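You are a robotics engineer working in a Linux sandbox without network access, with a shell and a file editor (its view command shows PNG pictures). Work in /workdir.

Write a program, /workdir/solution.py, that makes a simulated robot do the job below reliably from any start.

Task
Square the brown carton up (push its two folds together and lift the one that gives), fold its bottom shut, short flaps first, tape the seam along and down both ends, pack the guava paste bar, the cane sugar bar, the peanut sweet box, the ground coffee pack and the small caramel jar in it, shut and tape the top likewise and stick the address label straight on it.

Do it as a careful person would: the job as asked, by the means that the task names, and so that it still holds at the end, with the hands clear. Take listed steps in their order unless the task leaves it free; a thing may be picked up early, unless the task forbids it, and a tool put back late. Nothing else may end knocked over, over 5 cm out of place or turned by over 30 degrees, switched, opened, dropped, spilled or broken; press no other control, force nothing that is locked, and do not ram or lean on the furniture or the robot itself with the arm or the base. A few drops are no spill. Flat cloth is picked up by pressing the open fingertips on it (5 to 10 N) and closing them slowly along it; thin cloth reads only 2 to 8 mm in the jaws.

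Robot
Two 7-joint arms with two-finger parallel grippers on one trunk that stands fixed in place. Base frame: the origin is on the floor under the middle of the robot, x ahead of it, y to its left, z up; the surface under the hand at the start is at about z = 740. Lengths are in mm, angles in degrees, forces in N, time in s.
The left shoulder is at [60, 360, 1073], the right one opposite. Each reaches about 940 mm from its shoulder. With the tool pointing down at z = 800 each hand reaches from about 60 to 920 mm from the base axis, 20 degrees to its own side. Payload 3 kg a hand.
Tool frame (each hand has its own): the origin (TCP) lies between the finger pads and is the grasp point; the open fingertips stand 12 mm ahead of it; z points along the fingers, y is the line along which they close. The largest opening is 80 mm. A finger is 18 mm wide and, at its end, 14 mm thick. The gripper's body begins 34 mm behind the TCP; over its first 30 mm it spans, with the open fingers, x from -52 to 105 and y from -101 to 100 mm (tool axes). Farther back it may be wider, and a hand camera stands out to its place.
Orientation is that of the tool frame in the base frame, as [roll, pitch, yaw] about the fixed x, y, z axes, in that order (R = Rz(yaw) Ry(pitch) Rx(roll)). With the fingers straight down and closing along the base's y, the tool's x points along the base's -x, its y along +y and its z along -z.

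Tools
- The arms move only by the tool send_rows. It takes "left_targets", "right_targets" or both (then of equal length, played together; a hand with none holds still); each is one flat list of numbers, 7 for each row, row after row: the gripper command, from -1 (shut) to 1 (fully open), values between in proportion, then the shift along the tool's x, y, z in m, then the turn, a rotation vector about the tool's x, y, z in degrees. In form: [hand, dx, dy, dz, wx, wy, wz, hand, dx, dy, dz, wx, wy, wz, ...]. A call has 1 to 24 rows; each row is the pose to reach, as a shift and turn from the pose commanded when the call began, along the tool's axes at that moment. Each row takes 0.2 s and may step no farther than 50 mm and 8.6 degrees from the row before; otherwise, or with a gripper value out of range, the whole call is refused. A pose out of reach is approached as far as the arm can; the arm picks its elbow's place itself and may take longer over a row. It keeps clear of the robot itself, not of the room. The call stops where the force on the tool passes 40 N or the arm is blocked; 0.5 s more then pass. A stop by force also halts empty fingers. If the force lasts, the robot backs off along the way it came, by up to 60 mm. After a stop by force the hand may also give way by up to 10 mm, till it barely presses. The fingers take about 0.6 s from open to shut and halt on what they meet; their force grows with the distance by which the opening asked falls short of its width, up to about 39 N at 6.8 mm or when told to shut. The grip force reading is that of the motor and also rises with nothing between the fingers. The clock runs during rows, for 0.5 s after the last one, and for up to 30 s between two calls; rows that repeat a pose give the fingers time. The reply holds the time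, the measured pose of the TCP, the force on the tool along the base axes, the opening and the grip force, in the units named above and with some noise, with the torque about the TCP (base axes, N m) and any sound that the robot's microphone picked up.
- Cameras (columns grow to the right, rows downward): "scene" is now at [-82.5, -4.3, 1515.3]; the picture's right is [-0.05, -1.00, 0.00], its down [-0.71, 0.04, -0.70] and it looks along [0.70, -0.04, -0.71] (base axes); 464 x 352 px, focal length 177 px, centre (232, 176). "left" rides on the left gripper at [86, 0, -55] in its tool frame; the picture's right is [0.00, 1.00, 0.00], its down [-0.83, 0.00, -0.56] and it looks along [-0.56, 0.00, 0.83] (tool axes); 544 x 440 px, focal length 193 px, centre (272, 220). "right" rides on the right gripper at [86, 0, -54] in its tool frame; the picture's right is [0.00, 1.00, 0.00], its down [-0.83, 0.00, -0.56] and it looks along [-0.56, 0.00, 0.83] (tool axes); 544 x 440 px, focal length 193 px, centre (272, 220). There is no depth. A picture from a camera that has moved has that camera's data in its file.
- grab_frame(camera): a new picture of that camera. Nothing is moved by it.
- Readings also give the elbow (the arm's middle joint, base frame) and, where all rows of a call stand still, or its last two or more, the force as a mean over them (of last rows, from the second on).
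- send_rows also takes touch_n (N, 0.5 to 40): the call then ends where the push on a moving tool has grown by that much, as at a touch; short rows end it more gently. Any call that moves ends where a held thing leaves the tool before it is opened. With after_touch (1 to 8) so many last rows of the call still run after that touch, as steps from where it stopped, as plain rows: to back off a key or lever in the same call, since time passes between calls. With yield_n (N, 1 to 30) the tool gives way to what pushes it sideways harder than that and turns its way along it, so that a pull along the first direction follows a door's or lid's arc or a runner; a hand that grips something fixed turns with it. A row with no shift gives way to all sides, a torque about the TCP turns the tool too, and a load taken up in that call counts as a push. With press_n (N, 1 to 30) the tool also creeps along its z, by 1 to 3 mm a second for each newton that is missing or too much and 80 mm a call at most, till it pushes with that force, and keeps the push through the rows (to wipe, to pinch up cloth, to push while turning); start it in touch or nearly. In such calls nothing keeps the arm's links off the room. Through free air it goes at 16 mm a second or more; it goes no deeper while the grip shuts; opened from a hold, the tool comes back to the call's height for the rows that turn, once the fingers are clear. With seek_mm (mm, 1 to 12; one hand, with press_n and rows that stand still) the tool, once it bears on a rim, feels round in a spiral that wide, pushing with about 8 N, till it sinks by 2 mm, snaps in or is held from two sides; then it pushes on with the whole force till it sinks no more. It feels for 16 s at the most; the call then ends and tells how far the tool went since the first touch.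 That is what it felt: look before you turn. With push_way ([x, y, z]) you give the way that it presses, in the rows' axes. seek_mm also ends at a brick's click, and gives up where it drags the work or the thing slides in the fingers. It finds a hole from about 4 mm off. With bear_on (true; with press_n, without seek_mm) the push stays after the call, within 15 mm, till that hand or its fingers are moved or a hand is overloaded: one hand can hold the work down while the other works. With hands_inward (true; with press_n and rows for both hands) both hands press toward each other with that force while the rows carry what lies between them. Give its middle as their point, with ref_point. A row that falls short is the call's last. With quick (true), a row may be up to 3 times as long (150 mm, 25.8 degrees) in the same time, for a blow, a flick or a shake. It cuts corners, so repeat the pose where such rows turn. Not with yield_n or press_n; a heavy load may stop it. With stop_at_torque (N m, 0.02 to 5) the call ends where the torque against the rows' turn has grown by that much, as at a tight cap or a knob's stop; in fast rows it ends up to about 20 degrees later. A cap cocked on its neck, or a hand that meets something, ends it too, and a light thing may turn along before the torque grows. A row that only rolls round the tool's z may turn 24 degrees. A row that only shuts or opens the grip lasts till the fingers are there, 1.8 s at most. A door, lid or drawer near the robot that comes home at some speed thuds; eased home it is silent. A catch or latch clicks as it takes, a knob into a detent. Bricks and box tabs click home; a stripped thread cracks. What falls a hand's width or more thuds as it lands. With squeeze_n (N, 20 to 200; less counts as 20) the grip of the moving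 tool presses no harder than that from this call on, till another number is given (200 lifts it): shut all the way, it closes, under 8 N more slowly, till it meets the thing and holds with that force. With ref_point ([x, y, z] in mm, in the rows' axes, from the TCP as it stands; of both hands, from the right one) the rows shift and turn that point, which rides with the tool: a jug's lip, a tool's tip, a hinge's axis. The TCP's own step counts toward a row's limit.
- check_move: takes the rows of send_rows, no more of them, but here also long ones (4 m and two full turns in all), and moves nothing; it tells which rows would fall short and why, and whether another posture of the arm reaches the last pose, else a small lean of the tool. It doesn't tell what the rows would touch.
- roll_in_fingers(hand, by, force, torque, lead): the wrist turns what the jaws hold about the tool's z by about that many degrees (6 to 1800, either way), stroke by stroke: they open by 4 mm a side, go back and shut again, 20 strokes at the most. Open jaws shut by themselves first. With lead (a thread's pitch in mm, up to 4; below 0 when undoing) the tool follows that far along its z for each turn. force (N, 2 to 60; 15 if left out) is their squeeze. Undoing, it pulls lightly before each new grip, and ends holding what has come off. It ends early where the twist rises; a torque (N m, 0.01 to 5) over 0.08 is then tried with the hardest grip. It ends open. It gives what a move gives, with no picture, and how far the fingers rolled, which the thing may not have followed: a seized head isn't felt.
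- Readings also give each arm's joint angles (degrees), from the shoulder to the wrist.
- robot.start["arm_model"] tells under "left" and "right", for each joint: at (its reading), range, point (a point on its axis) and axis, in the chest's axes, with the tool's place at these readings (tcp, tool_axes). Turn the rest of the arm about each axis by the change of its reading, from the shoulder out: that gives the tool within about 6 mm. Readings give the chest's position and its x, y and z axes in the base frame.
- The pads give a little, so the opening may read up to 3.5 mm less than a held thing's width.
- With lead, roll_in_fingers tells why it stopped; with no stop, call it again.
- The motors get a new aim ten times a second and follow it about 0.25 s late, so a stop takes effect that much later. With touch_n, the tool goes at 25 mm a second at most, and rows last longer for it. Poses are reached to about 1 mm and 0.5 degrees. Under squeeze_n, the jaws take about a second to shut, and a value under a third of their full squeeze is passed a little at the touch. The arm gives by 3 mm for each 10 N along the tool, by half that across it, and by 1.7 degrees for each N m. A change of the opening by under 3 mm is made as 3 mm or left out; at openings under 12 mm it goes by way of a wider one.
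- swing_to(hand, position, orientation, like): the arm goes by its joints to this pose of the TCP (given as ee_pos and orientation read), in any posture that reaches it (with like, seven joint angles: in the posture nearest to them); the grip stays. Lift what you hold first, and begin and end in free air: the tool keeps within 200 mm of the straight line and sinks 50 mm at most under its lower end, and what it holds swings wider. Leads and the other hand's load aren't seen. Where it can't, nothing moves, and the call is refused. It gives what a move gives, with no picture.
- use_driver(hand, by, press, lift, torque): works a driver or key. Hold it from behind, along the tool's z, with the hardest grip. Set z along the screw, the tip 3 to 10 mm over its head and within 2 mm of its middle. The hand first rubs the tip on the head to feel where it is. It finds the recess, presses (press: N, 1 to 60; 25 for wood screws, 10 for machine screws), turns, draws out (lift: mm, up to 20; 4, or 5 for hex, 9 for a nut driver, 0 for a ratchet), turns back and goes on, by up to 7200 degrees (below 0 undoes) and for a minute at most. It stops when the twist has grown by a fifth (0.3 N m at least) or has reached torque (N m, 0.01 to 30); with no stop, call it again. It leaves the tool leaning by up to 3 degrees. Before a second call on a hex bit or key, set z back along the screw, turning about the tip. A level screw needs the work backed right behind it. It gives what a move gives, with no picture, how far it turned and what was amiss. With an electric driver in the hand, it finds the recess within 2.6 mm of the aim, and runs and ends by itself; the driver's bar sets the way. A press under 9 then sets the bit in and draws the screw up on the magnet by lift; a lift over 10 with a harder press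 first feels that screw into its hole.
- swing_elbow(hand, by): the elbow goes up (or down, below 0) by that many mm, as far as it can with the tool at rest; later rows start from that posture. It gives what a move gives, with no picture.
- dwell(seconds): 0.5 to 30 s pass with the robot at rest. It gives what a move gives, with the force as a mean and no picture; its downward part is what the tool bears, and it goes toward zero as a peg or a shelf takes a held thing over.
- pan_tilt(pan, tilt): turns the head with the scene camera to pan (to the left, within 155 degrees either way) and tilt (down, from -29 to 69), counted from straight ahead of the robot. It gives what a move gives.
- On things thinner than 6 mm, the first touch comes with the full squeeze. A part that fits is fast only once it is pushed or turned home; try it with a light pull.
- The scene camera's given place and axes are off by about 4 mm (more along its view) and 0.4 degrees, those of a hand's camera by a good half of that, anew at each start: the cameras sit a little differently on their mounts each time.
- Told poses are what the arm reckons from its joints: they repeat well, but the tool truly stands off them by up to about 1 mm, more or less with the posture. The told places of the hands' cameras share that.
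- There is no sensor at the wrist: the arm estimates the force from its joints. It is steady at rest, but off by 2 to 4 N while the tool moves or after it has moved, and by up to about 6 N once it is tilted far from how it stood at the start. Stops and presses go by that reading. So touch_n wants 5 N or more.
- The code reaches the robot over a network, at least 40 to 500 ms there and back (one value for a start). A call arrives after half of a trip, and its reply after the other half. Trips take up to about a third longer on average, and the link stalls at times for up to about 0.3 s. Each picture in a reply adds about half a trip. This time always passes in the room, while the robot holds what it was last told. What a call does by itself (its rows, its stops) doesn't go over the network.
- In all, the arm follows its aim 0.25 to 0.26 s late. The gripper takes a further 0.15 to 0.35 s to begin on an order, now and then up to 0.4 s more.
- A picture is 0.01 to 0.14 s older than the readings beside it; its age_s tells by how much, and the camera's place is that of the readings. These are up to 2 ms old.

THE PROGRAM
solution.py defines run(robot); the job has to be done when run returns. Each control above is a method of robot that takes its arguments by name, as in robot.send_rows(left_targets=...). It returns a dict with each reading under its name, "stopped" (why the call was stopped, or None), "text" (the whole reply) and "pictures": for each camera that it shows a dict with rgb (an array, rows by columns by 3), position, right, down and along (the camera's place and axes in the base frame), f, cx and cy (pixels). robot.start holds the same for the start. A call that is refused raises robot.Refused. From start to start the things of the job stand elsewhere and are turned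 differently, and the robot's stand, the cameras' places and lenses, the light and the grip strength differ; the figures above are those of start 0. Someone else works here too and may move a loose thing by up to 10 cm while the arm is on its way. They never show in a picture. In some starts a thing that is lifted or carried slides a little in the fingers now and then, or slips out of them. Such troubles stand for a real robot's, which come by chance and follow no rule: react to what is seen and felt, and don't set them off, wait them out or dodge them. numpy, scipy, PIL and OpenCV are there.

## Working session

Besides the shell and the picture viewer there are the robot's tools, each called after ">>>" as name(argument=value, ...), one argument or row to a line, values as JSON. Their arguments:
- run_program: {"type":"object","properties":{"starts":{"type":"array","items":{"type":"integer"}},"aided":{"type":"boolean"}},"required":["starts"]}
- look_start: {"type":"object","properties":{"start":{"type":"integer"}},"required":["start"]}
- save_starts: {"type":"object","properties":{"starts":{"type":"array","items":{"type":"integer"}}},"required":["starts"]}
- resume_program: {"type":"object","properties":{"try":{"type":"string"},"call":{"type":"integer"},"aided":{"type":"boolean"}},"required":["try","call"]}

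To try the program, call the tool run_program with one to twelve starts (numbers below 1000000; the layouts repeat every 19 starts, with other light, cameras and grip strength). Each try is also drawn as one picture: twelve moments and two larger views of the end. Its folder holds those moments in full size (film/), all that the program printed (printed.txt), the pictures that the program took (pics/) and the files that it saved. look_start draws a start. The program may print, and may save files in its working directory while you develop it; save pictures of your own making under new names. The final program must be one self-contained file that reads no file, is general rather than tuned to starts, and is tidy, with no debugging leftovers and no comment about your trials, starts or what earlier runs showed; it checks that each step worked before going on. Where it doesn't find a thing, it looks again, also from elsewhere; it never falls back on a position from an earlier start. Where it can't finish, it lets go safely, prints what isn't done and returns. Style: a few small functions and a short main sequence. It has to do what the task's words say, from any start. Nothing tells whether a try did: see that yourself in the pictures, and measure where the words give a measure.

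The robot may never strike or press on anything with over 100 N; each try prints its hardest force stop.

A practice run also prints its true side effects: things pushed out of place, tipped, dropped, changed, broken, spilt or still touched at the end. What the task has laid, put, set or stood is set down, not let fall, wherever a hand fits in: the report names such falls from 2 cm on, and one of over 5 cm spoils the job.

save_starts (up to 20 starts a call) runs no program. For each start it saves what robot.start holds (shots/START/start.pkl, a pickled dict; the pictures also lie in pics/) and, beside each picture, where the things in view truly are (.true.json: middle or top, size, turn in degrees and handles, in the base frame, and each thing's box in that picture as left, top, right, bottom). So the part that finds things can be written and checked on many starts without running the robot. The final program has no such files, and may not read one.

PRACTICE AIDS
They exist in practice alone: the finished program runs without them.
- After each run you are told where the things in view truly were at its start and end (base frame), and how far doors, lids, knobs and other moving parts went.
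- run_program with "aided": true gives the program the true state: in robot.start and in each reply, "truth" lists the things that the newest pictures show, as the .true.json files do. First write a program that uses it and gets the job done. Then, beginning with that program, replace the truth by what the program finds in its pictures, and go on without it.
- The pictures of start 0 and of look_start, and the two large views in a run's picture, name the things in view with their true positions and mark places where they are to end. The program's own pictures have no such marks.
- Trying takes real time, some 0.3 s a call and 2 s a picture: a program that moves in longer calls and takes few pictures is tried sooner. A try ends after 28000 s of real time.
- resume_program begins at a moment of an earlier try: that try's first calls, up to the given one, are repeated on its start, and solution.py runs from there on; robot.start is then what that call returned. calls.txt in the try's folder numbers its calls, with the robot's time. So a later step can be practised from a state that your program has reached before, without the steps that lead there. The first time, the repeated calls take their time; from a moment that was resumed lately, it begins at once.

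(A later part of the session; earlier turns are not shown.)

```bash
cd /workdir/dev; cat p/c_see.py p/d_bench.py
```

```text
# ---------------------------------------------------------------- seeing

def above(value, level, width):
    return np.clip((value - level) / width, -1, 1)


def both(*tests):
    return np.min(tests, axis=0)


def is_yellow(red, yellow, light):
    return both(above(yellow - red, 0.3, 0.12), above(red, -0.12, 0.06), above(yellow, 0.3, 0.1))


COLOURS = {
    "card": lambda red, yellow, light: both(above(yellow - 0.35 * red, 0.09, 0.05), above(red, -0.06, 0.05)),
    GUN: lambda red, yellow, light: both(above(red, 0.55, 0.15), above(-yellow, -0.3, 0.1)),
    LABEL: lambda red, yellow, light: both(above(light, 0.3, 0.2), above(-yellow, -0.1, 0.05)),
    GUAVA: lambda red, yellow, light: both(above(red, 0.3, 0.15), above(-yellow, -0.25, 0.1)),
    CANE: lambda red, yellow, light: both(above(light, 0.28, 0.15), above(-yellow, -0.38, 0.08), above(-red, -0.2, 0.08)),
    COFFEE: lambda red, yellow, light: both(above(-red, 0.16, 0.08), above(yellow, -0.02, 0.05), above(-light, -0.3, 0.1)),
    PEANUT: is_yellow,
    JAR: is_yellow,
}


class View:
    """A hand camera's picture as redness, yellowness and lightness, counted from those of the table."""

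    def __init__(self, picture):
        self.picture = picture
        rgb = cv2.GaussianBlur(np.float32(picture["rgb"]), (0, 0), 0.6)
        r, g, b = np.log(rgb[:int(picture["cy"] + 0.25 * picture["f"])] + 4).transpose(2, 0, 1)
        self.tints = np.dstack([r - g, g - b, (r + g + b) / 3])
        table = self.sample(self.tints, plane(TABLE, 10), np.nan).reshape(-1, 3)
        table = table[np.isfinite(table[:, 0])]
        dull = table[:, 0] + table[:, 1]
        self.tints[..., :2] -= np.median(table[dull <= np.percentile(dull, 40), :2], axis=0)
        self.tints[..., 2] -= cv2.medianBlur(np.uint8(45 * self.tints[..., 2]), 151) / 45

    def project(self, points):
        """Columns and rows, whole numbers being the pixels' middles."""
        p = self.picture
        right, low, depth = ((points - p["position"]) @ vec(*p[axis]) for axis in ("right", "down", "along"))
        scale = p["f"] / np.maximum(depth, 1)
        return np.stack([p["cx"] - 0.5 + right * scale, p["cy"] - 0.5 + low * scale], -1)

    def sample(self, image, points, outside=0.0):
        return cv2.remap(image, np.float32(self.project(points)), None, cv2.INTER_LINEAR, borderValue=(outside,) * 3)

    def evidence(self, colour):
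        """From -1 to 1 for each pixel: how well it has that colour, print and creases aside."""
        found = np.float32(COLOURS[colour](*self.tints.transpose(2, 0, 1)))
        found = cv2.morphologyEx(found, cv2.MORPH_CLOSE, np.ones((3, 3)))
        inside = binary_erosion(binary_fill_holes(found > 0))
        return np.where(inside, np.float32(1), found)


def plane(height, spacing, xs=(520, 970)):
    """A grid over the table's working part, at a height."""
    x, y = np.meshgrid(np.arange(*xs, spacing), np.arange(-720, 720, spacing), indexing="ij")
    return np.dstack([x, y, np.full(x.shape, height)])


def outline(shape, polygons):
    mask = np.zeros(shape, np.uint8)
    for points in polygons:
        cv2.fillConvexPoly(mask, cv2.convexHull(np.int32(np.clip(points, -1e4, 1e4) * 16)), 1, shift=4)
    return mask


def fit(views, colour, thing, **strides):
    """Adjust the named fields of a thing until its outline covers its colour in all views.

    Gives the thing and the share of its outline that has the colour.
    """
    maps = [cv2.resize(view.evidence(colour), None, fx=2, fy=2) for view in views]

    def cover(candidate):
        points = np.array([corners(b) for b in candidate.blocks()])
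        masks = [outline(image.shape, 2 * view.project(points) + 0.5) for view, image in zip(views, maps)]
        areas = [cv2.countNonZero(mask) for mask in masks]
        return sum(cv2.mean(image, mask)[0] * area for image, mask, area in zip(maps, masks, areas)), sum(areas)

    best = cover(thing)
    for scale in (1, 1 / 2, 1 / 4, 1 / 8, 1 / 16, 1 / 32):
        for _ in range(12):
            before = best
            for (name, stride), sign in product(strides.items(), (1, -1)):
                candidate = replace(thing, **{name: getattr(thing, name) + sign * scale * stride})
                score = cover(candidate)
                if score[0] > best[0]:
                    thing, best = candidate, score
            if best is before:
                break
    return thing, (1 + best[0] / max(best[1], 1)) / 2


def search(view, colour, shape, yaws, hidden=(), xs=(520, 970), spacing=4):
    """Slide a shape over the table at these yaws: where it fits its colour best, and how well."""
    grid = plane(TABLE + max(corners(b)[:, 2].max() for b in shape), spacing, xs)
    found = np.maximum(view.evidence(colour), 0)
    found[outline(found.shape, [view.project(corners(b)) for b in hidden]) > 0] = 0
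    found = view.sample(found, grid)
    reach = int(max(np.linalg.norm(corners(b)[:, :2], axis=1).max() for b in shape) / spacing) + 5
    best = (-np.inf, None)
    for yaw in yaws:
        inner = outline((2 * reach + 1,) * 2, [corners(b)[:, 1::-1] / spacing + reach
                                               for b in placed(shape, np.zeros(3), turn(Z, yaw))])
        ring = cv2.dilate(inner, np.ones((7, 7))) - inner
        score = cv2.filter2D(found, -1, inner / inner.sum() - 1.3 * ring / ring.sum(), borderType=cv2.BORDER_CONSTANT)
        if score.max() > best[0]:
            best = (score.max(), Thing(*grid.reshape(-1, 3)[score.argmax(), :2], yaw, shape))
    return best[1], best[0]


# ---------------------------------------------------------------- finding things

LOOKOUTS = ((620, 330, 1100), (700, 480, 1060), (700, 200, 1120), (560, 100, 1200))


def fit_thing(view, name, guess):
    return fit([view], name, guess, x=8, y=8, yaw=0 if name == JAR else 6)


def spot(view, name, hidden):
    """The thing as it lies in a view, or None."""
    yaws = {JAR: [0], LABEL: range(-60, 61, 10), GUN: range(-180, 180, 10)}.get(name, range(-90, 90, 10))
    found = [(1.15, None)]
    for _ in range(3):
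        guess, score = search(view, name, COLOURED[name], yaws, hidden)
        thing, share = fit_thing(view, name, guess)
        found.append((score + share if score > 0.35 and share > 0.65 else 0, thing))
        if score + share > 1.45:
            break
        hidden = hidden + guess.blocks()
    return max(found, key=lambda result: result[0])[1]


class Bench(Arms):
    """The arms, with what their cameras have found on the table."""

    def __init__(self, robot):
        super().__init__(robot)
        self.things, self.carton, self.gun_place = {}, None, None

    def view(self, hand):
        return View(self.robot.grab_frame(camera=hand)["pictures"][hand])

    def lookouts(self, *hands):
        """Views of the table from one place after another."""
        for x, y, z in LOOKOUTS:
            for hand in hands:
                place = vec(x, SIDES[hand] * max(y, 200 * (len(hands) - 1)), z)
                if np.linalg.norm(self.aim[hand][0] - place) > 5:
                    self.swing(hand, place, down(-X))
            yield [self.view(hand) for hand in hands]

    def obstacles(self, *but):
        return [b for name, thing in self.things.items() if name not in but
                for b in replace(thing, shape=SOLID[name]).blocks()]

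    def find(self, *names):
        """Look for things that lie on one side of the table."""
        missing = list(names)
        for (view,) in self.lookouts("left" if names[0] in GOODS else "right"):
            for name in list(missing):
                thing = spot(view, name, self.carton.blocks() + self.obstacles(*missing))
                if thing:
                    self.things[name] = thing
                    missing.remove(name)
            if not missing:
                return
        raise Failed("not to be seen: " + ", ".join(missing))

    def approach(self, hand, name, grasp):
        """Hover before a thing, seeing that it still lies there. Gives the way point that grasps it."""
        for _ in range(4):
            before = self.things[name]
            p, R, opening = grasp(before)
            hover = p - 130 * R[:, 2]
            self.swing(hand, hover + 90 * Z, R)
            self.move(**{hand: (hover, R, opening)})
            self.things[name], share = fit_thing(self.view(hand), name, before)
            if share < 0.8:
                self.shift(hand, 90 * Z)
                self.find(name)
            elif np.linalg.norm(self.things[name].at(0, 0, 0) - before.at(0, 0, 0)) < 12:
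                return grasp(self.things[name])
        raise Failed(f"the {name} does not stay in its place")

    def find_flat_carton(self):
        for views in self.lookouts(*SIDES):
            guess = max((search(view, "card", bar(272, 412, 12), range(-30, 31, 10)) for view in views),
                        key=lambda result: result[1])[0]
            self.carton, share = fit(views, "card", Carton(guess.x, guess.y, guess.yaw, "lying", 2), x=16, y=16, yaw=6)
            if share > 0.9:
                return self.carton
        raise Failed("the carton is not to be seen")

    def measure_carton(self, **expected):
        """Look at the carton from both sides, starting from what is expected of it."""
        carton = replace(self.carton, **expected)
        bends = {} if carton.stance == "lying" else dict(near=16, far=16, left=16, right=16)
        for height in (1190, 1250):
            for hand, side in SIDES.items():
                self.swing(hand, vec(600, carton.y + 220 * side, height), down(side * Y, -22))
            carton, share = fit([self.view(hand) for hand in SIDES], "card", carton, x=12, y=12, yaw=6, corner=8, **bends)
            if share > 0.85:
                self.carton = carton
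                return carton
        raise Failed("the carton does not look as it should")
```

```bash
cd /workdir/dev; cat p/e_square.py p/f_flaps.py
```

```text
# ---------------------------------------------------------------- squaring the carton

def astride(carton, fold, corner):
    """The right hand over the lying tube's upper right edge: one finger on its side, one above its top.

    fold tells how far to the left of the carton's middle the fold on the table lies.
    """
    (c, s), lean = cs(corner), np.interp(corner, (40, 60), (-0.04, 0.12))
    R = frame(lean * carton.w - 0.36 * carton.u - Z, -heading(carton.yaw + 40))
    lower = 80 * R[2, 1]
    tip = carton.at(15, fold - 242 - 170 * c + lower * min(c / s, lean), max(4 + 170 * s - lower, 4))
    return tip - R @ (-9, -40, 12), R, 80


def at_folds(carton, corner, apart=0):
    """Both hands' fingers against the lying carton's folds while it opens to that corner angle."""
    c, s = cs(corner)
    fold = 120 + 85 * cs(carton.corner)[0]
    left = fold + max(9, 54 - 55 / np.tan(np.radians(carton.corner))) + apart
    if corner > carton.corner:
        fold = left + 5 - max(9, 54 - 55 * c / s)
    return dict(left=(carton.at(0, left, 13.5), down(carton.w), 50), right=astride(carton, fold - apart, corner))


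def above_by(ways, height):
    return {hand: raised(way, height) for hand, way in ways.items()}


def in_turn(*ways):
    """Way points for both hands, one after another, as a list for each hand."""
    return {hand: [way[hand] for way in ways] for hand in ways[0]}


def slide_flat(bench):
    """Slide the flat carton under the fingertips to where both hands have room at its folds."""
    def fingertips(carton):
        return {hand: (carton.at(-30, 120 * side, 22.5 - 0.75 * side), down(-carton.u), 60)
                for hand, side in SIDES.items()}

    def clearance(carton):
        return min(room(at_folds(carton, 2, 12).values(), bench.obstacles()),
                   gap(skin(carton_outline(carton), 20), bench.obstacles()))

    goal = roomiest([Carton(586, y, 0, "lying", 2) for y in nearest_first(-45, -150, 100)], clearance, 10)
    for _ in range(4):
        carton = bench.find_flat_carton()
        if np.hypot(carton.x - goal.x, carton.y - goal.y) < 8 and abs(carton.yaw) < 3:
            return
        bench.move(**in_turn(above_by(fingertips(carton), 140), above_by(fingertips(carton), 12)))
        bench.move(**fingertips(carton), step=4)
        bench.move(**fingertips(goal), step=15, swivel=2)
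        bench.move(**above_by(fingertips(goal), 150))
    raise Failed("the flat carton does not follow the fingers")


def carton_outline(carton):
    return Block(carton.at(0, 0, 6), vec(WALL / 2 + FLAP, END + SIDE, 6), turn(Z, carton.yaw))


def open_out(bench):
    """Push the folds together and lift the one that gives until the side walls stand upright."""
    carton = bench.carton
    start = at_folds(carton, carton.corner, 12)
    for hand, (p, R, _) in start.items():
        bench.swing(hand, p + 160 * Z, R)
    bench.move(**in_turn(above_by(start, 30), start))
    bench.move(**at_folds(carton, carton.corner), step=4)
    if carton.corner < 12:
        bench.press("right", 27, carton.w)
        for rise, force in ((8, 27), (12, 27), (20, 27), (25, 25), (25, 20), (25, 15)):
            bench.rub("right", rise * Z, force, carton.w, step=rise / 6)
    first = 48 if carton.corner < 12 else carton.corner
    bench.move(**in_turn(*(at_folds(carton, corner) for corner in steps(first, 92, 3))))
    bench.press("right", 18, -Z, bear_on=True)
    require(bench.pose("right")[0][2] > TABLE + 168, "the carton has not opened")


def overbend(bench):
    """Bend the upright tube past square as far as it goes, since the creases spring back."""
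    carton = bench.carton
    upright = bench.pose("right")[0]
    fold = (upright - astride(carton, 0, 90)[0]) @ carton.w
    bench.shift("left", 24 * carton.w + 10 * Z, step=6)
    bench.move(left=[raised(bench.aim["left"], 200), (carton.at(0, fold + 200, 300),)])
    for first, last, force in ((90, 110, 17), (110, 132, 12)):
        arc = np.array([astride(carton, fold, corner)[0] for corner in steps(first, last, 2)])
        bench.move(right=[(p,) for p in bench.aim["right"][0] + arc[1:] - arc[0]], **bench.pushing("right", force, -Z))
    bench.press("right", 20, -Z, rows=10)
    there = bench.pose("right")[0]
    bent = 90 + np.degrees(np.arccos(min(1, 1 + (there - upright)[2] / 170)))
    fold = (there - astride(carton, 0, bent)[0]) @ carton.w
    bench.move(right=[raised(astride(carton, fold, corner), 6) for corner in steps(bent, 66, 4)])
    bench.shift("right", 160 * Z)
    bench.carton = replace(carton, y=carton.at(0, fold - 145, 0)[1], corner=72)


def square_up(bench):
    if bench.carton.corner > 2:
        bench.measure_carton()
    if bench.carton.corner < 8:
        slide_flat(bench)
    bench.carton = replace(bench.carton, corner=max(bench.carton.corner, 2.5))
    open_out(bench)
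    overbend(bench)
    require(bench.measure_carton().corner > 55, "the carton has sprung back")


def work_spot(bench):
    """Where the standing carton leaves room for taking the gun and the goods: x, y and yaw."""
    low = gun_in_reach(bench, bench.things[GUN]).at(GRIP, 0, 0)[1] + 262
    high = min((thing.y - 275 for name, thing in bench.things.items() if name in GOODS and thing.x < 760), default=0)
    y = max(low, min(-30, high))
    return dict(x=628, y=y, yaw=-45 + 0.07 * (y + 30))


def stand_up(bench):
    """Take the lying tube by its upper bottom flap and stand it with that end up."""
    carton = bench.carton
    goal = Carton(**work_spot(bench), stance="bottom up", corner=carton.corner)
    p, R = carton.at(-121, -SIDE * cs(carton.corner)[0], 175), frame(carton.u, -carton.w)
    bench.park("left")
    bench.move(right=[(p + 170 * Z, down(-carton.u), 40), (p - 36 * carton.u + 120 * Z, R),
                      (p - 36 * carton.u,), (p,)])
    bench.grip("right", 0)
    require(bench.width("right") > 1.2, "the flap is not between the fingers")
    bench.shift("right", 170 * Z, step=25)
    hanging = goal.at(0, 0, 158) - goal.across
    bench.move(right=[(hanging + 60 * Y, down(-Y)), (hanging, down(-goal.u))])
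    bench.move(right=(goal.at(0, 0, FLAP - 10) - goal.across,), step=10)
    bench.grip("right", 28)
    bench.shift("right", 120 * Z)
    bench.carton = goal
    bench.measure_carton()


# ---------------------------------------------------------------- the flaps

def on_flap(carton, hand, kind, angle, lean=0.0, radius=66.0, face=1):
    """Fingertips on the outer (1) or inner (-1) face of the long or short flap on that hand's side."""
    if kind == "long":
        out, hinge = SIDES[hand] * carton.w, carton.at(0, 0, 0) + SIDES[hand] * carton.across
    else:
        out, hinge = -SIDES[hand] * carton.u, carton.at(-SIDES[hand] * END, 0, -CARD)
    (c, s), R = cs(angle), down(out, -lean)
    normal = face * (c * out + s * Z)
    return hinge + radius * (c * Z - s * out) + (2 + 9 * abs(normal @ R[:, 0])) * normal - 12 * R[:, 2], R, 50


def spread(bench, kind):
    """Bend a pair of upright flaps outward so far that they stay there."""
    carton = bench.carton

    def inside(angle):
        lean = np.interp(angle, (-40, 0), (0, 12))
        return {hand: on_flap(carton, hand, kind, angle, lean, face=-1) for hand in SIDES}

    first = 10 + np.clip(max((carton.left, carton.right) if kind == "long" else (carton.near, carton.far)), 2, 12)
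    for hand, (p, R, _) in inside(first).items():
        bench.swing(hand, p + vec(0, 60 * SIDES[hand], 130), R)
    bench.move(**in_turn(above_by(inside(first), 70), *map(inside, steps(first, -100, 6))))
    bench.move(**in_turn(*map(inside, (-80, -60, -40)), above_by(inside(-40), 130)))


def fold_short_flaps(bench):
    """Fold both short flaps in together, past shut, since they spring back half of the way."""
    carton = bench.carton

    def outside(angle):
        lean, radius = np.interp(angle, (0, 60, 105, 135), (0, 12, 15, 2)), np.interp(angle, (0, 90, 135), (68, 58, 50))
        return {hand: on_flap(carton, hand, "short", angle, lean, radius) for hand in SIDES}

    first = min(carton.near, carton.far, 0) - 14
    reach = END + 26 + FLAP * cs(first + 104)[0]
    for hand, (p, R, _) in outside(first).items():
        beside = vec(*carton.at(-SIDES[hand] * reach, 0, 0)[:2], p[2])
        bench.swing(hand, beside + 125 * Z, R)
        bench.move(**{hand: (beside, R, 50)})
    bench.move(**in_turn(*map(outside, steps(first, 105, 5))))
    bench.move(**in_turn(*map(outside, steps(109, 127, 4))))
    bench.move(**in_turn(*map(outside, range(127, 40, -10)), above_by(outside(45), 60)))
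    bench.move(left=(carton.at(-120, 100, 170),), right=(carton.at(120, -150, 170),))


def fold_long_flaps(bench):
    """Hold the short flaps flat with the left fingertips and fold the long flaps over them."""
    carton = bench.carton

    def outside(hand, angle):
        lean, radius = np.interp(angle, (-60, 0, 60), (10, 25, 38)), np.interp(angle, (0, 60), (66, 52))
        return on_flap(carton, hand, "long", angle, lean, radius)

    def fold(hand):
        beside = carton.at(0, 190 * SIDES[hand], 20)
        bench.move(**{hand: [(beside + 110 * Z, *outside(hand, -66)[1:]), (beside,)]})
        for angles in (steps(-66, 0, 6), steps(4, 16, 4), steps(22, 58, 6)):
            bench.move(**{hand: [outside(hand, angle) for angle in angles]})
            require(np.linalg.norm(bench.force(hand)) < 20, "a long flap jams")
        bench.move(**{hand: [outside(hand, angle) for angle in steps(64, 93, 6)]})

    bench.swing("left", carton.at(0, 100, 170), down(carton.w))
    bench.swing("right", carton.at(0, -190, 170), outside("right", -66)[1])
    bench.move(left=[(carton.at(0, 50, 130), None, 80), (carton.at(0, 50, 65),)])
    bench.move(left=(carton.at(0, 50, 7),), step=8)
    fold("right")
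    bench.move(left=[(carton.at(0, 55, 70),), (carton.at(0, 100, 130),)])
    fold("left")
    bench.move(**{hand: [*(outside(hand, angle) for angle in range(80, 10, -10)), (carton.at(0, 150 * side, 170),)]
                  for hand, side in SIDES.items()})


def spread_long_flaps(bench):
    spread(bench, "long")
    carton = bench.measure_carton(left=-50, right=-50)
    require(max(carton.left, carton.right) < -30, "the long flaps do not stay spread")


def spread_short_flaps(bench):
    spread(bench, "short")
    carton = bench.measure_carton(near=-50, far=-50)
    require(max(carton.near, carton.far) < -30, "the short flaps do not stay spread")


def shut_short_flaps(bench):
    fold_short_flaps(bench)
    carton = bench.measure_carton(near=64, far=64)
    require(min(carton.near, carton.far) > 40, "the short flaps do not stay in")


def shut_long_flaps(bench):
    fold_long_flaps(bench)
    carton = bench.measure_carton(near=75, far=75, left=45, right=45)
    require(min(carton.left, carton.right) > 25, "the long flaps do not stay in")
```

```bash
cd /workdir/dev; cat p/g_tape.py p/h_flip.py
```

```text
# ---------------------------------------------------------------- the tape

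GRIP, GUN_PITCH = 50.0, 26.0
GUN_TO_TOOL = down(X, GUN_PITCH)
ROLLER = GUN_TO_TOOL.T @ vec(233 - GRIP, -31, 0)


def gun_grasp(gun):
    """So pitched that the handle's end rests against the hand and the gun cannot swivel."""
    return gun.at(GRIP, 0, 29), turn(Z, gun.yaw) @ GUN_TO_TOOL, 40


def gun_in_reach(bench, gun):
    """The gun, moved aside just as far as the hand needs beside the label feeder."""
    options = [replace(gun, x=x, y=y) for x, y, _ in (gun.at(0, aside, 0) for aside in (0, *range(10, 41, 5)))]
    return roomiest(options, lambda option: room([gun_grasp(option)], bench.obstacles(GUN)), 6)


def take(bench, hand, way, width):
    """Move in, shut the fingers and see that something of that width is between them."""
    p, R, opening = way
    bench.move(**{hand: (p - 40 * R[:, 2], R, opening)})
    require(not bench.move(**{hand: way}, step=5, touch_n=14), "something is in the way of the fingers")
    bench.grip(hand, 0)
    require(abs(bench.width(hand) + 1 - width) < 4, "the fingers have missed")


def slide_gun(bench, goal):
    def upright(gun):
        return gun.at(GRIP, 0, 45), down(heading(gun.yaw)), 40

    if np.hypot(goal.x - bench.things[GUN].x, goal.y - bench.things[GUN].y) > 7:
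        take(bench, "right", bench.approach("right", GUN, upright), 22)
        bench.move(right=raised(upright(goal)[:2], 1), step=8, swivel=2)
        bench.grip("right", 40)
        bench.shift("right", 150 * Z)
        bench.things[GUN] = goal


def take_gun(bench):
    bench.find(GUN)
    bench.gun_place = bench.gun_place or bench.things[GUN]
    slide_gun(bench, gun_in_reach(bench, bench.things[GUN]))
    take(bench, "right", bench.approach("right", GUN, gun_grasp), 22)
    bench.shift("right", 30 * Z, step=8)
    bench.shift("right", 270 * Z)


def put_gun_down(bench):
    gun = gun_in_reach(bench, bench.gun_place)
    p, R, _ = gun_grasp(gun)
    bench.move(right=[(vec(*p[:2], bench.carton.at(0, 0, 70)[2]), R), (p + 30 * Z,)])
    bench.move(right=(p - Z,), step=6)
    bench.grip("right", 40)
    bench.shift("right", 230 * Z)
    bench.things[GUN] = gun


def rolling(carton, u, z, slant):
    """Puts the gun's roller there. At slant 0 the gun points down, at 90 back along the seam."""
    c, s = cs(slant)
    R = frame(-carton.w, -s * carton.u - c * Z) @ GUN_TO_TOOL
    return carton.at(u, 0, z) - R @ ROLLER, R, 0


def roll(bench, *places, step=6, **options):
    return bench.move(right=[rolling(bench.carton, *place) for place in places], step=step, **options)


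def feel_wall(bench, u, z, slant):
    require(roll(bench, (u, z, slant), step=3, touch_n=5), "the roller finds no wall")
    p, R = bench.pose("right")
    return (p + R @ ROLLER - bench.carton.at(0, 0, 0)) @ bench.carton.u


def roll_on_top(bench, u):
    p = rolling(bench.carton, u, 0, -4)[0]
    bench.rub("right", (p - bench.aim["right"][0]) * (1, 1, 0), 10, -Z, step=10)


def hold_flaps(bench, u):
    """Keep both long flaps, and the carton with them, down with the left fingertips."""
    carton = bench.carton
    bench.move(left=[(carton.at(u, 120, 150), None, 80), (carton.at(u, 0, 120),), (carton.at(u, 0, 75),)])
    bench.move(left=(carton.at(u, 0, 19),), step=8)
    bench.press("left", 24, -Z, rows=10, bear_on=True)


def release_flaps(bench):
    bench.shift("left", 36 * Z, step=6)
    bench.move(left=[raised(bench.aim["left"], 60), (vec(620, bench.carton.y + 400, 1100),)])


def tape_far_end(bench):
    """Roll up the far wall and onto the top. Gives where the roller meets that wall."""
    carton = bench.carton
    slant, elbow = (62, 1120) if carton.stance == "bottom up" else (57, 1100)
    p, R, _ = rolling(carton, 175, -50, slant)
    bench.move(right=(vec(780, carton.y - 260, 1130), rolling(carton, 0, 0, 0)[1]))
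    bench.swing("right", vec(*p[:2], 1050), R, [5 + carton.yaw, 62, 55, 70, 35, 45, -35])
    bench.swing("left", carton.at(-70, 120, 170), down(-carton.u, -10))
    hold_flaps(bench, -70)
    roll(bench, (175, -50, slant), (152, -50, slant), step=20)
    wall = feel_wall(bench, 120, -50, slant)
    roll(bench, *[(wall - 5.5, -50, slant)] * 2, (wall - 5.5, -25, slant + 5), (wall - 5.5, 1, slant + 8))
    roll(bench, (wall + 2, 2, slant + 8), (wall, 11, 50), (wall - 8, 18, 25), step=12)
    bench.elbow("right", elbow)
    roll(bench, (wall - 15, 18, 10), step=12)
    bench.elbow("right", elbow)
    roll(bench, (wall - 19, 18, -4), (wall - 19, 15, -4), step=12)
    bench.press("right", 10, -Z, rows=5)
    return wall


def tape_seam_and_near_end(bench, wall):
    """Roll along the seam, the left hand giving way, then down the near wall, and cut the tape."""
    carton = bench.carton
    roll_on_top(bench, 25)
    release_flaps(bench)
    roll_on_top(bench, wall + 17)
    roll(bench, (wall + 15, 18, -4), (wall + 2, 14, -35), (wall - 5, -3, -68), step=12)
    hold_flaps(bench, 40)
    wall = feel_wall(bench, wall + 15, -3, -68)
    roll(bench, *[(wall + 7, -3, -68)] * 2, (wall + 7, -52, -70))
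    bench.sounds.clear()
    for slant in (-60, -52, -46, -40):
        roll(bench, (wall + 5, -52, slant))
    require("snap" in bench.sounds, "the tape is not cut")
    roll(bench, (wall - 15, -52, -55))
    release_flaps(bench)
    bench.move(right=[rolling(carton, wall - 20, 50, -70), (carton.at(-120, 0, 100), turn(Z, carton.yaw) @ GUN_TO_TOOL)])


def tape_shut(bench):
    take_gun(bench)
    tape_seam_and_near_end(bench, tape_far_end(bench) - 271)
    put_gun_down(bench)
    carton = bench.measure_carton(near=90, far=90, left=90, right=90)
    require(min(carton.left, carton.right) > 70, "the tape does not hold the flaps")


def return_gun(bench):
    bench.find(GUN)
    slide_gun(bench, bench.gun_place)


# ---------------------------------------------------------------- turning the carton over

def round_corners(x, y, z, yaw, apart):
    """Both hands' open fingers round two opposite upright edges of the carton."""
    def way(side):
        out = -side * heading(yaw - 45)
        return vec(x, y, z) + side * turn(Z, yaw) @ vec(-120, 88.5, 0) + (apart - 16) * out, down(out), 50
    return {hand: way(side) for hand, side in SIDES.items()}


def on_end_walls(x, y, z, roll_, apart):
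    """Both hands' fingertips on the end walls of the carton, which lies along y and is rolled about it."""
    c, s = cs(np.interp(roll_, (0, 180), (8, -8)))

    def way(out):
        R = turn(Y, roll_) @ frame(-c * out - s * Z, s * out - c * Z)
        return vec(x, y, z) + (123.6 + 9 * abs(s) + apart) * out - 12 * R[:, 2], R, 80
    return {hand: way(side * Y) for hand, side in SIDES.items()}


def carry_between(bench, hold, places, squeeze):
    """Close in on the carton with both hands, take it through the places and let go."""
    bench.move(**hold(*places[0], 18))
    bench.move(**hold(*places[0], 5), step=8)
    bench.move(**hold(*places[0], -squeeze), step=2.5)
    for start, end in zip(places, places[1:]):
        bench.move(**in_turn(*(hold(*place, -squeeze) for place in np.linspace(start, end, 7)[1:])), step=20, swivel=6)
    bench.move(**hold(*places[-1], 18), step=6)
    bench.move(**hold(*places[-1][:2], 1030, places[-1][3], 18))


def turn_over(bench):
    carton = bench.carton
    y = roomiest(nearest_first(-20, -130, 130),
                 lambda y: room(on_end_walls(630, y, 848, 0, 25).values(), bench.obstacles()), 9)
    for hand, (p, R, _) in round_corners(carton.x, carton.y, 1030, carton.yaw, 18).items():
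        bench.swing(hand, p, R)
    bench.move(**round_corners(carton.x, carton.y, 990, carton.yaw, 18))
    carry_between(bench, round_corners, [(carton.x, carton.y, 917, carton.yaw), (630, y, 917, -90)], 1)
    bench.move(**on_end_walls(630, y, 1020, 0, 25))
    carry_between(bench, on_end_walls, [(630, y, z, roll_) for z, roll_ in (
        (848, 0), (950, 0), (950, 90), (950, 180), (840, 180), (821, 180))], 6)
    bench.carton = Carton(630, y, -90, "upright")
    bench.measure_carton()


def move_to_work_spot(bench):
    """Lead the open carton by its right long flap."""
    carton, goal = bench.carton, replace(bench.carton, **work_spot(bench))

    def pinch(share, height):
        there = replace(carton, **{name: np.interp(share, (0, 1), (getattr(carton, name), getattr(goal, name)))
                                   for name in ("x", "y", "yaw")})
        return there.at(0, -SIDE, height), down(there.u)

    bench.park("left")
    bench.swing("right", *pinch(0, 190))
    bench.move(right=[(*pinch(0, 135), 40), pinch(0, 65)])
    bench.grip("right", 0)
    bench.move(right=[pinch(share, 67) for share in np.linspace(0, 1, 9)], step=12)
    bench.grip("right", 40)
    bench.move(right=pinch(1, 190))
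    bench.carton = goal
    carton = bench.measure_carton()
    require(np.hypot(carton.x - goal.x, carton.y - goal.y) < 15, "the carton has not come along")
```

```bash
cd /workdir/dev; cat p/i_pack.py p/j_label.py p/k_main.py; cat dbg.py bld.py bx.sh lg.sh
```

```text
# ---------------------------------------------------------------- packing

Slot = namedtuple("Slot", "u w z pitch roll facing")
SLOTS = {COFFEE: Slot(64, -12, -47, 10, -24, 1), PEANUT: Slot(-64, -12, -49, 10, 24, 1),
         GUAVA: Slot(0, 27, -69, 26, 0, 1), CANE: Slot(0, 27, -42, 26, 0, 1), JAR: Slot(0, -51, -42, 26, 0, -1)}


def in_reach(way):
    p, R, _ = way
    out = (p - SHOULDERS["left"]) * (1, 1, 0)
    return np.linalg.norm(out) < 792 + 3 * np.degrees(np.arcsin(R[:, 2] @ unit(out)))


def goods_grasp(name, thing, twist, pitch, roll_=0):
    _, width, height = GOODS[name]
    opening = min(80, width + (28 if twist % 180 and name != JAR else 20))
    return thing.at(0, 0, height - (pitch > 20) * 4), down(heading(thing.yaw + twist), pitch, roll_), opening


def grasp_room(bench, name, way):
    """The room that the hand has at a grasp; less than none where the arm does not get there."""
    p, R, opening = way
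    if not in_reach(way) or abs((bearing(R[:, 0]) + 180) % 360 - 180 - bearing(p - SHOULDERS["left"])) > 125:
        return -100
    return room([way, (p - 60 * R[:, 2], R, opening)], bench.obstacles(name) + bench.carton.blocks())


def best_grasp(bench, name, thing, styles):
    """The twist, pitch and roll with which to take a thing, and the room that this leaves."""
    def clearance(style):
        return grasp_room(bench, name, goods_grasp(name, thing, *style))

    style = roomiest(styles, clearance, 4)
    return style, clearance(style)


def packing_styles(name):
    return [(twist, SLOTS[name].pitch) for twist in (range(0, 360, 20) if name == JAR else (0, 180))]


def lift_goods(bench, name, style):
    take(bench, "left", bench.approach("left", name, lambda thing: goods_grasp(name, thing, *style)), GOODS[name][1])
    bench.shift("left", 40 * Z, step=12)


def set_down(bench, name, p):
    bench.move(left=(p + 60 * Z,))
    bench.move(left=(p,), step=5, touch_n=5)
    bench.grip("left", GOODS[name][1] + 10)
    bench.shift("left", 200 * Z)


def bring_into_the_open(bench, name):
    """Take a thing in whatever way it can be taken, and put it where the hand has room."""
    thing = bench.things[name]
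    styles = [(twist + half, pitch, roll_) for roll_ in (0, 10, -10) for twist in (0, 15, -15, 30, -30)
              for pitch in (26, 10, 38) for half in (0, 180)]
    style, _ = best_grasp(bench, name, thing, styles)
    spots = [replace(thing, x=x, y=y, yaw=0) for x, y in product(range(760, 580, -40), range(200, 601, 40))]
    spots.sort(key=lambda spot: np.hypot(spot.x - thing.x, spot.y - thing.y))
    spot = roomiest(spots, lambda spot: min(grasp_room(bench, name, goods_grasp(name, spot, 0, 10)),
                                            gap(skin(*placed(bar(*GOODS[name]), spot.at(0, 0, 0), np.eye(3))),
                                                bench.obstacles(name)) - 10), 15)
    lift_goods(bench, name, style)
    p, R, _ = goods_grasp(name, spot, 0, style[1])
    bench.move(left=[raised(bench.aim["left"], 50), (p + 90 * Z, R)])
    set_down(bench, name, p)
    bench.find(name)


def pack(bench, name):
    carton, slot = bench.carton, SLOTS[name]
    bench.find(name)
    if best_grasp(bench, name, bench.things[name], packing_styles(name))[1] < 1:
        bring_into_the_open(bench, name)
    lift_goods(bench, name, best_grasp(bench, name, bench.things[name], packing_styles(name))[0])
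    p, R = carton.at(slot.u, slot.w, slot.z), down(slot.facing * carton.w, slot.pitch, slot.facing * slot.roll)
    bench.move(left=(vec(*bench.aim["left"][0][:2], 970) - 50 * X,))
    bench.swing("left", vec(640, carton.y + 280, 1000), down(Y))
    bench.move(left=(vec(*p[:2], 990), R))
    set_down(bench, name, p)
    del bench.things[name]


# ---------------------------------------------------------------- the label

def along_label(way, slope):
    """Pointing along a level direction and down by slope, one finger above the other."""
    c, s = cs(slope)
    return frame(c * way - s * Z, np.cross(way, Z))


def take_label(bench):
    """Pinch the end that overhangs the feeder and peel the label off."""
    bench.find(LABEL)
    p, R, opening = bench.approach("right", LABEL, lambda label: (
        label.at(-48, 0, 86), along_label(heading(label.yaw), 40), 30))
    back = -37 * heading(bench.things[LABEL].yaw)
    bench.move(right=[(p + back + 60 * Z, R), (p + back,)])
    bench.move(right=(p,), step=8)
    bench.grip("right", 0)
    bench.shift("right", 27 * Z, step=6)
    bench.move(right=[(p + 0.2 * back + 77 * Z,), (p + back + 140 * Z,)], step=9)


def lay_label(bench):
    """Touch down the label's free end, lay it about that end and draw the fingers out."""
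    carton = bench.carton
    R, end = along_label(carton.u, 55), carton.at(57, -42, 1)

    def held(slope, length):
        c, s = cs(slope)
        return end + length * (s * Z - c * carton.u), R

    bench.move(right=[raised(bench.aim["right"], 50), raised(held(64, 120), 50)])
    bench.move(right=held(64, 120), step=10)
    bench.move(right=[held(63, 110), held(45, 110), held(30, 108), held(19, 106)], step=6)
    bench.grip("right", 16)
    p = bench.aim["right"][0]
    bench.move(right=[(p - 20 * carton.u + 3 * Z,), (p - 50 * carton.u + 13 * Z,)], step=4)
    bench.shift("right", 100 * Z - 30 * carton.u, step=10)


def rub_label(bench):
    carton = bench.carton
    R = down(-carton.w)
    bench.swing("right", carton.at(40, -42, 140), R)
    for w in (-42, -20, -64):
        bench.move(right=(carton.at(45, w, 24), R, 20))
        bench.press("right", 6, -Z)
        bench.shift("right", -90 * carton.u, step=10, press_n=6)
        bench.shift("right", 20 * Z)
    bench.shift("right", 120 * Z)


def stick_label(bench):
    take_label(bench)
    lay_label(bench)
    rub_label(bench)


# ---------------------------------------------------------------- the job

def survey(bench):
    bench.park()
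    bench.find_flat_carton()
    bench.find(GUN, LABEL)
    bench.find(*GOODS)


def let_go(bench):
    """Set down what a hand holds, and take both hands up and away."""
    for hand in SIDES:
        bench.aim[hand] = (*bench.pose(hand), bench.aim[hand][2])
        bench.grip(hand, min(80, bench.width(hand) + 15))
    bench.move(**{hand: (vec(*bench.aim[hand][0][:2], max(1080, bench.aim[hand][0][2])),) for hand in SIDES})
    bench.park()


STEPS = [("find the things", survey), ("square the carton up", square_up), ("stand it bottom up", stand_up),
         ("spread the long bottom flaps", spread_long_flaps), ("fold the short bottom flaps", shut_short_flaps),
         ("fold the long bottom flaps", shut_long_flaps), ("tape the bottom", tape_shut),
         ("turn the carton over", turn_over), ("set it straight", move_to_work_spot),
         ("spread the long top flaps", spread_long_flaps), ("spread the short top flaps", spread_short_flaps),
         *((f"pack the {name}", partial(pack, name=name)) for name in SLOTS),
         ("fold the short top flaps", shut_short_flaps), ("fold the long top flaps", shut_long_flaps),
         ("tape the top", tape_shut), ("stick the label on", stick_label), ("put the gun back", return_gun),
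         ("clear the hands", Bench.park)]


def run(robot):
    bench = Bench(robot)
    for number, (title, step) in enumerate(STEPS):
        step(bench)


# ================================================================ dev only
import time, traceback, pickle, json
np.set_printoptions(precision=0, suppress=True, linewidth=200)
_log = open('log.txt', 'w'); _truth = {}; _n = [0]
def log(*a): print(*a, file=_log, flush=True)
def _i(v): return '[' + ' '.join('%d' % round(x) for x in v) + ']'
def _note(r):
    for t in r.get('truth', []): _truth[t['name']] = t
def _angles():
    o = []
    for n, t in sorted(_truth.items()):
        if 'now' in t and 'back wall' not in n and 'right wall' not in n and abs(t['now']) > .6: o.append(''.join(w[0] for w in n.split()[2:]) + '=%d' % round(t['now']))
    return ' '.join(o)
_call = Arms.call
def call(self, tool, hands, **a):
    who = [f.name for f in traceback.extract_stack()[:-1] if f.name not in ('_run_code','_run_module_as_main','run_path','_run_module_code','call','play','move','shift','<genexpr>','run','<module>','wrapped','attempt')][-2:]
    try: return _call(self, tool, hands, **a)
    finally:
        l = self.last; _note(l)
        extra = [x[:110] for x in l['text'].split('\n') if any(w in x for w in ('stopped in', 'out of reach', 'leant', 'heard'))]
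        log(f"  {_n[0]} t{l['t']:.0f} {'>'.join(who)}", *[f"{h[0]}{_i(l[h+'_ee_pos'])} F{_i(l[h+'_force'])} w{l[h+'_width']:.1f}" + (f" q{_i(l[h+'_joint angles'])}" if tool != 'send_rows' else '') for h in hands or ['right']], *extra)
Arms.call = call
_views = []
def view(self, hand):
    r = self.robot.grab_frame(camera=hand); _note(r); v = View(r['pictures'][hand]); v.n = _n[0]; v.hand = hand; return v
Bench.view = view
_fit = fit
def fit(views, colour, thing, **strides):
    t0 = time.time(); out, share = _fit(views, colour, thing, **strides); ims = []
    for v in views:
        im = np.ascontiguousarray(v.picture['rgb'][..., ::-1]).copy()
        m = outline(im.shape[:2], [v.project(corners(b)) for b in out.blocks()])
        cv2.drawContours(im, cv2.findContours(m, cv2.RETR_LIST, cv2.CHAIN_APPROX_NONE)[0], -1, (0, 255, 0), 1); ims.append(im[:330])
    if colour == 'card': pickle.dump(([{k: x for k, x in v.picture.items()} for v in views], thing.__dict__, out.__dict__, {k: t for k, t in _truth.items() if 'carton' in k}), open(f'fit{views[0].n:03d}.pkl', 'wb'))
    if colour == "card": cv2.imwrite(f'fit{views[0].n:03d}_{colour[:5]}.jpg', np.hstack(ims))
    if colour == 'card':
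        msg = f"{out.stance} {out.x:.0f} {out.y:.0f} {out.yaw:.1f} c{out.corner:.0f} flaps {_i((out.near, out.far, out.left, out.right))}"
        t = _truth.get('brown carton inside'); w = _truth.get('brown carton back wall')
        if t: msg += f" | true in {_i(t['top'])} yaw {t['yaw']} bw {_i(w['centre']) if w else ''} {_angles()}"
    else:
        msg = f"{out.x:.0f} {out.y:.0f} {out.yaw:.0f}"
        t = next((t for n, t in _truth.items() if colour in n and 'goal' not in n), None)
        if t:
            c = t['handles'][0] if colour == GUN else t['centre']; per = 360 if colour == GUN else 180
            dy = (out.yaw - t['yaw'] - 90 * (colour == LABEL) + per / 2) % per - per / 2
            msg += f" | err {out.x - c[0]:.1f} {out.y - c[1]:.1f} {dy * (colour != JAR):.1f} tilt {t['tilt']}"
    log(f"FIT {views[0].n} {colour[:8]} {share:.2f} {msg}")
    return out, share
Bench.fit = None
_plain = [(t, s) for t, s in STEPS]
def _wrap(i, title, step):
    def wrapped(bench):
        log(f"STEP {i} {title} n={_n[0]} t={bench.last['t']:.0f}")
        pickle.dump((_n[0], {k: (t.x, t.y, t.yaw) for k, t in bench.things.items()}, bench.carton and bench.carton.__dict__, bench.gun_place and (bench.gun_place.x, bench.gun_place.y, bench.gun_place.yaw)), open(f'state{i}.pkl', 'wb'))
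        try: return step(bench)
        except Exception as e:
            log('FAIL', i, title, type(e).__name__, str(e)[:200], '@', '>'.join(f.name for f in traceback.extract_tb(e.__traceback__)[1:]))
            for c in ('scene', 'left', 'right'): _note(bench.robot.grab_frame(camera=c))
            log('   ', _angles()); raise
    return wrapped
STEPS = [(t, _wrap(i, t, s)) for i, (t, s) in enumerate(_plain)][FIRST:LAST]
_init = Bench.__init__
def init(self, robot):
    class Counted:
        start, Refused = robot.start, robot.Refused
        def __getattr__(_, name):
            def f(**a):
                _n[0] += 1; return getattr(robot, name)(**a)
            return f
    _init(self, Counted())
    if STATE:
        _n[0], things, carton, gun = STATE
        self.things = {k: Thing(*v, COLOURED[k]) for k, v in things.items()}
        self.carton = carton and Carton(**carton); self.gun_place = gun and Thing(*gun, COLOURED[GUN])
Bench.__init__ = init
_run = run
def run(robot):
    try: _run(robot)
    except (Failed, robot.Refused) as e: print('ended:', str(e)[:100])
#!/usr/bin/env python3
# bld.py            -> final program;  bld.py dev [last] [run first]  -> with logging, steps first..last
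import sys,glob,pickle,py_compile
src=''.join(open(f).read().rstrip('\n')+'\n\n\n' for f in sorted(glob.glob('/workdir/dev/p/*.py'))).rstrip('\n')+'\n'
a=sys.argv[1:]
if a:
    last=int(a[1]) if len(a)>1 else 99; first=0; state=None
    if len(a)>2:
        first=int(a[3]); d=glob.glob(f'/workdir/runs/{a[2]}_*')[0]; state=pickle.load(open(f'{d}/state{first}.pkl','rb')); print('resume',d.split('/')[-1],'call',state[0])
    src+=f'\nFIRST,LAST,STATE={first},{last+1},{state!r}\n'+open('/workdir/dev/dbg.py').read()
open('/workdir/solution.py','w').write(src); py_compile.compile('/workdir/solution.py',doraise=True); print('built',src.count('\n'),'lines')
#!/bin/bash
# bx.sh run step : state of that step, then x.py's extra(bench)
cd /workdir/dev; ./bld.py dev 99 $1 $2; (cat x.py; echo 'STEPS = [("x", _wrap(99, "x", extra))]') >> ../solution.py
#!/bin/bash
# lg.sh [run-index-from-end|run number] : steps, fits, failures, plus the calls before a failure
if [ ${#1} -ge 3 ]; then D=$(ls -d /workdir/runs/$1_*); else D=$(/workdir/dev/last.sh $1); fi; echo $D
grep -E -B${2:-3} "^FAIL" $D/log.txt | grep -E "^  [0-9]" > /tmp/pre.txt
awk 'NR==FNR{p[$0]=1;next} /^(STEP|FIT|FAIL|    )/||($0 in p)||/out of reach|leant|heard|force on the tool passed|blocked/' /tmp/pre.txt <(echo; cat $D/log.txt) | cut -c1-${3:-200}
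```

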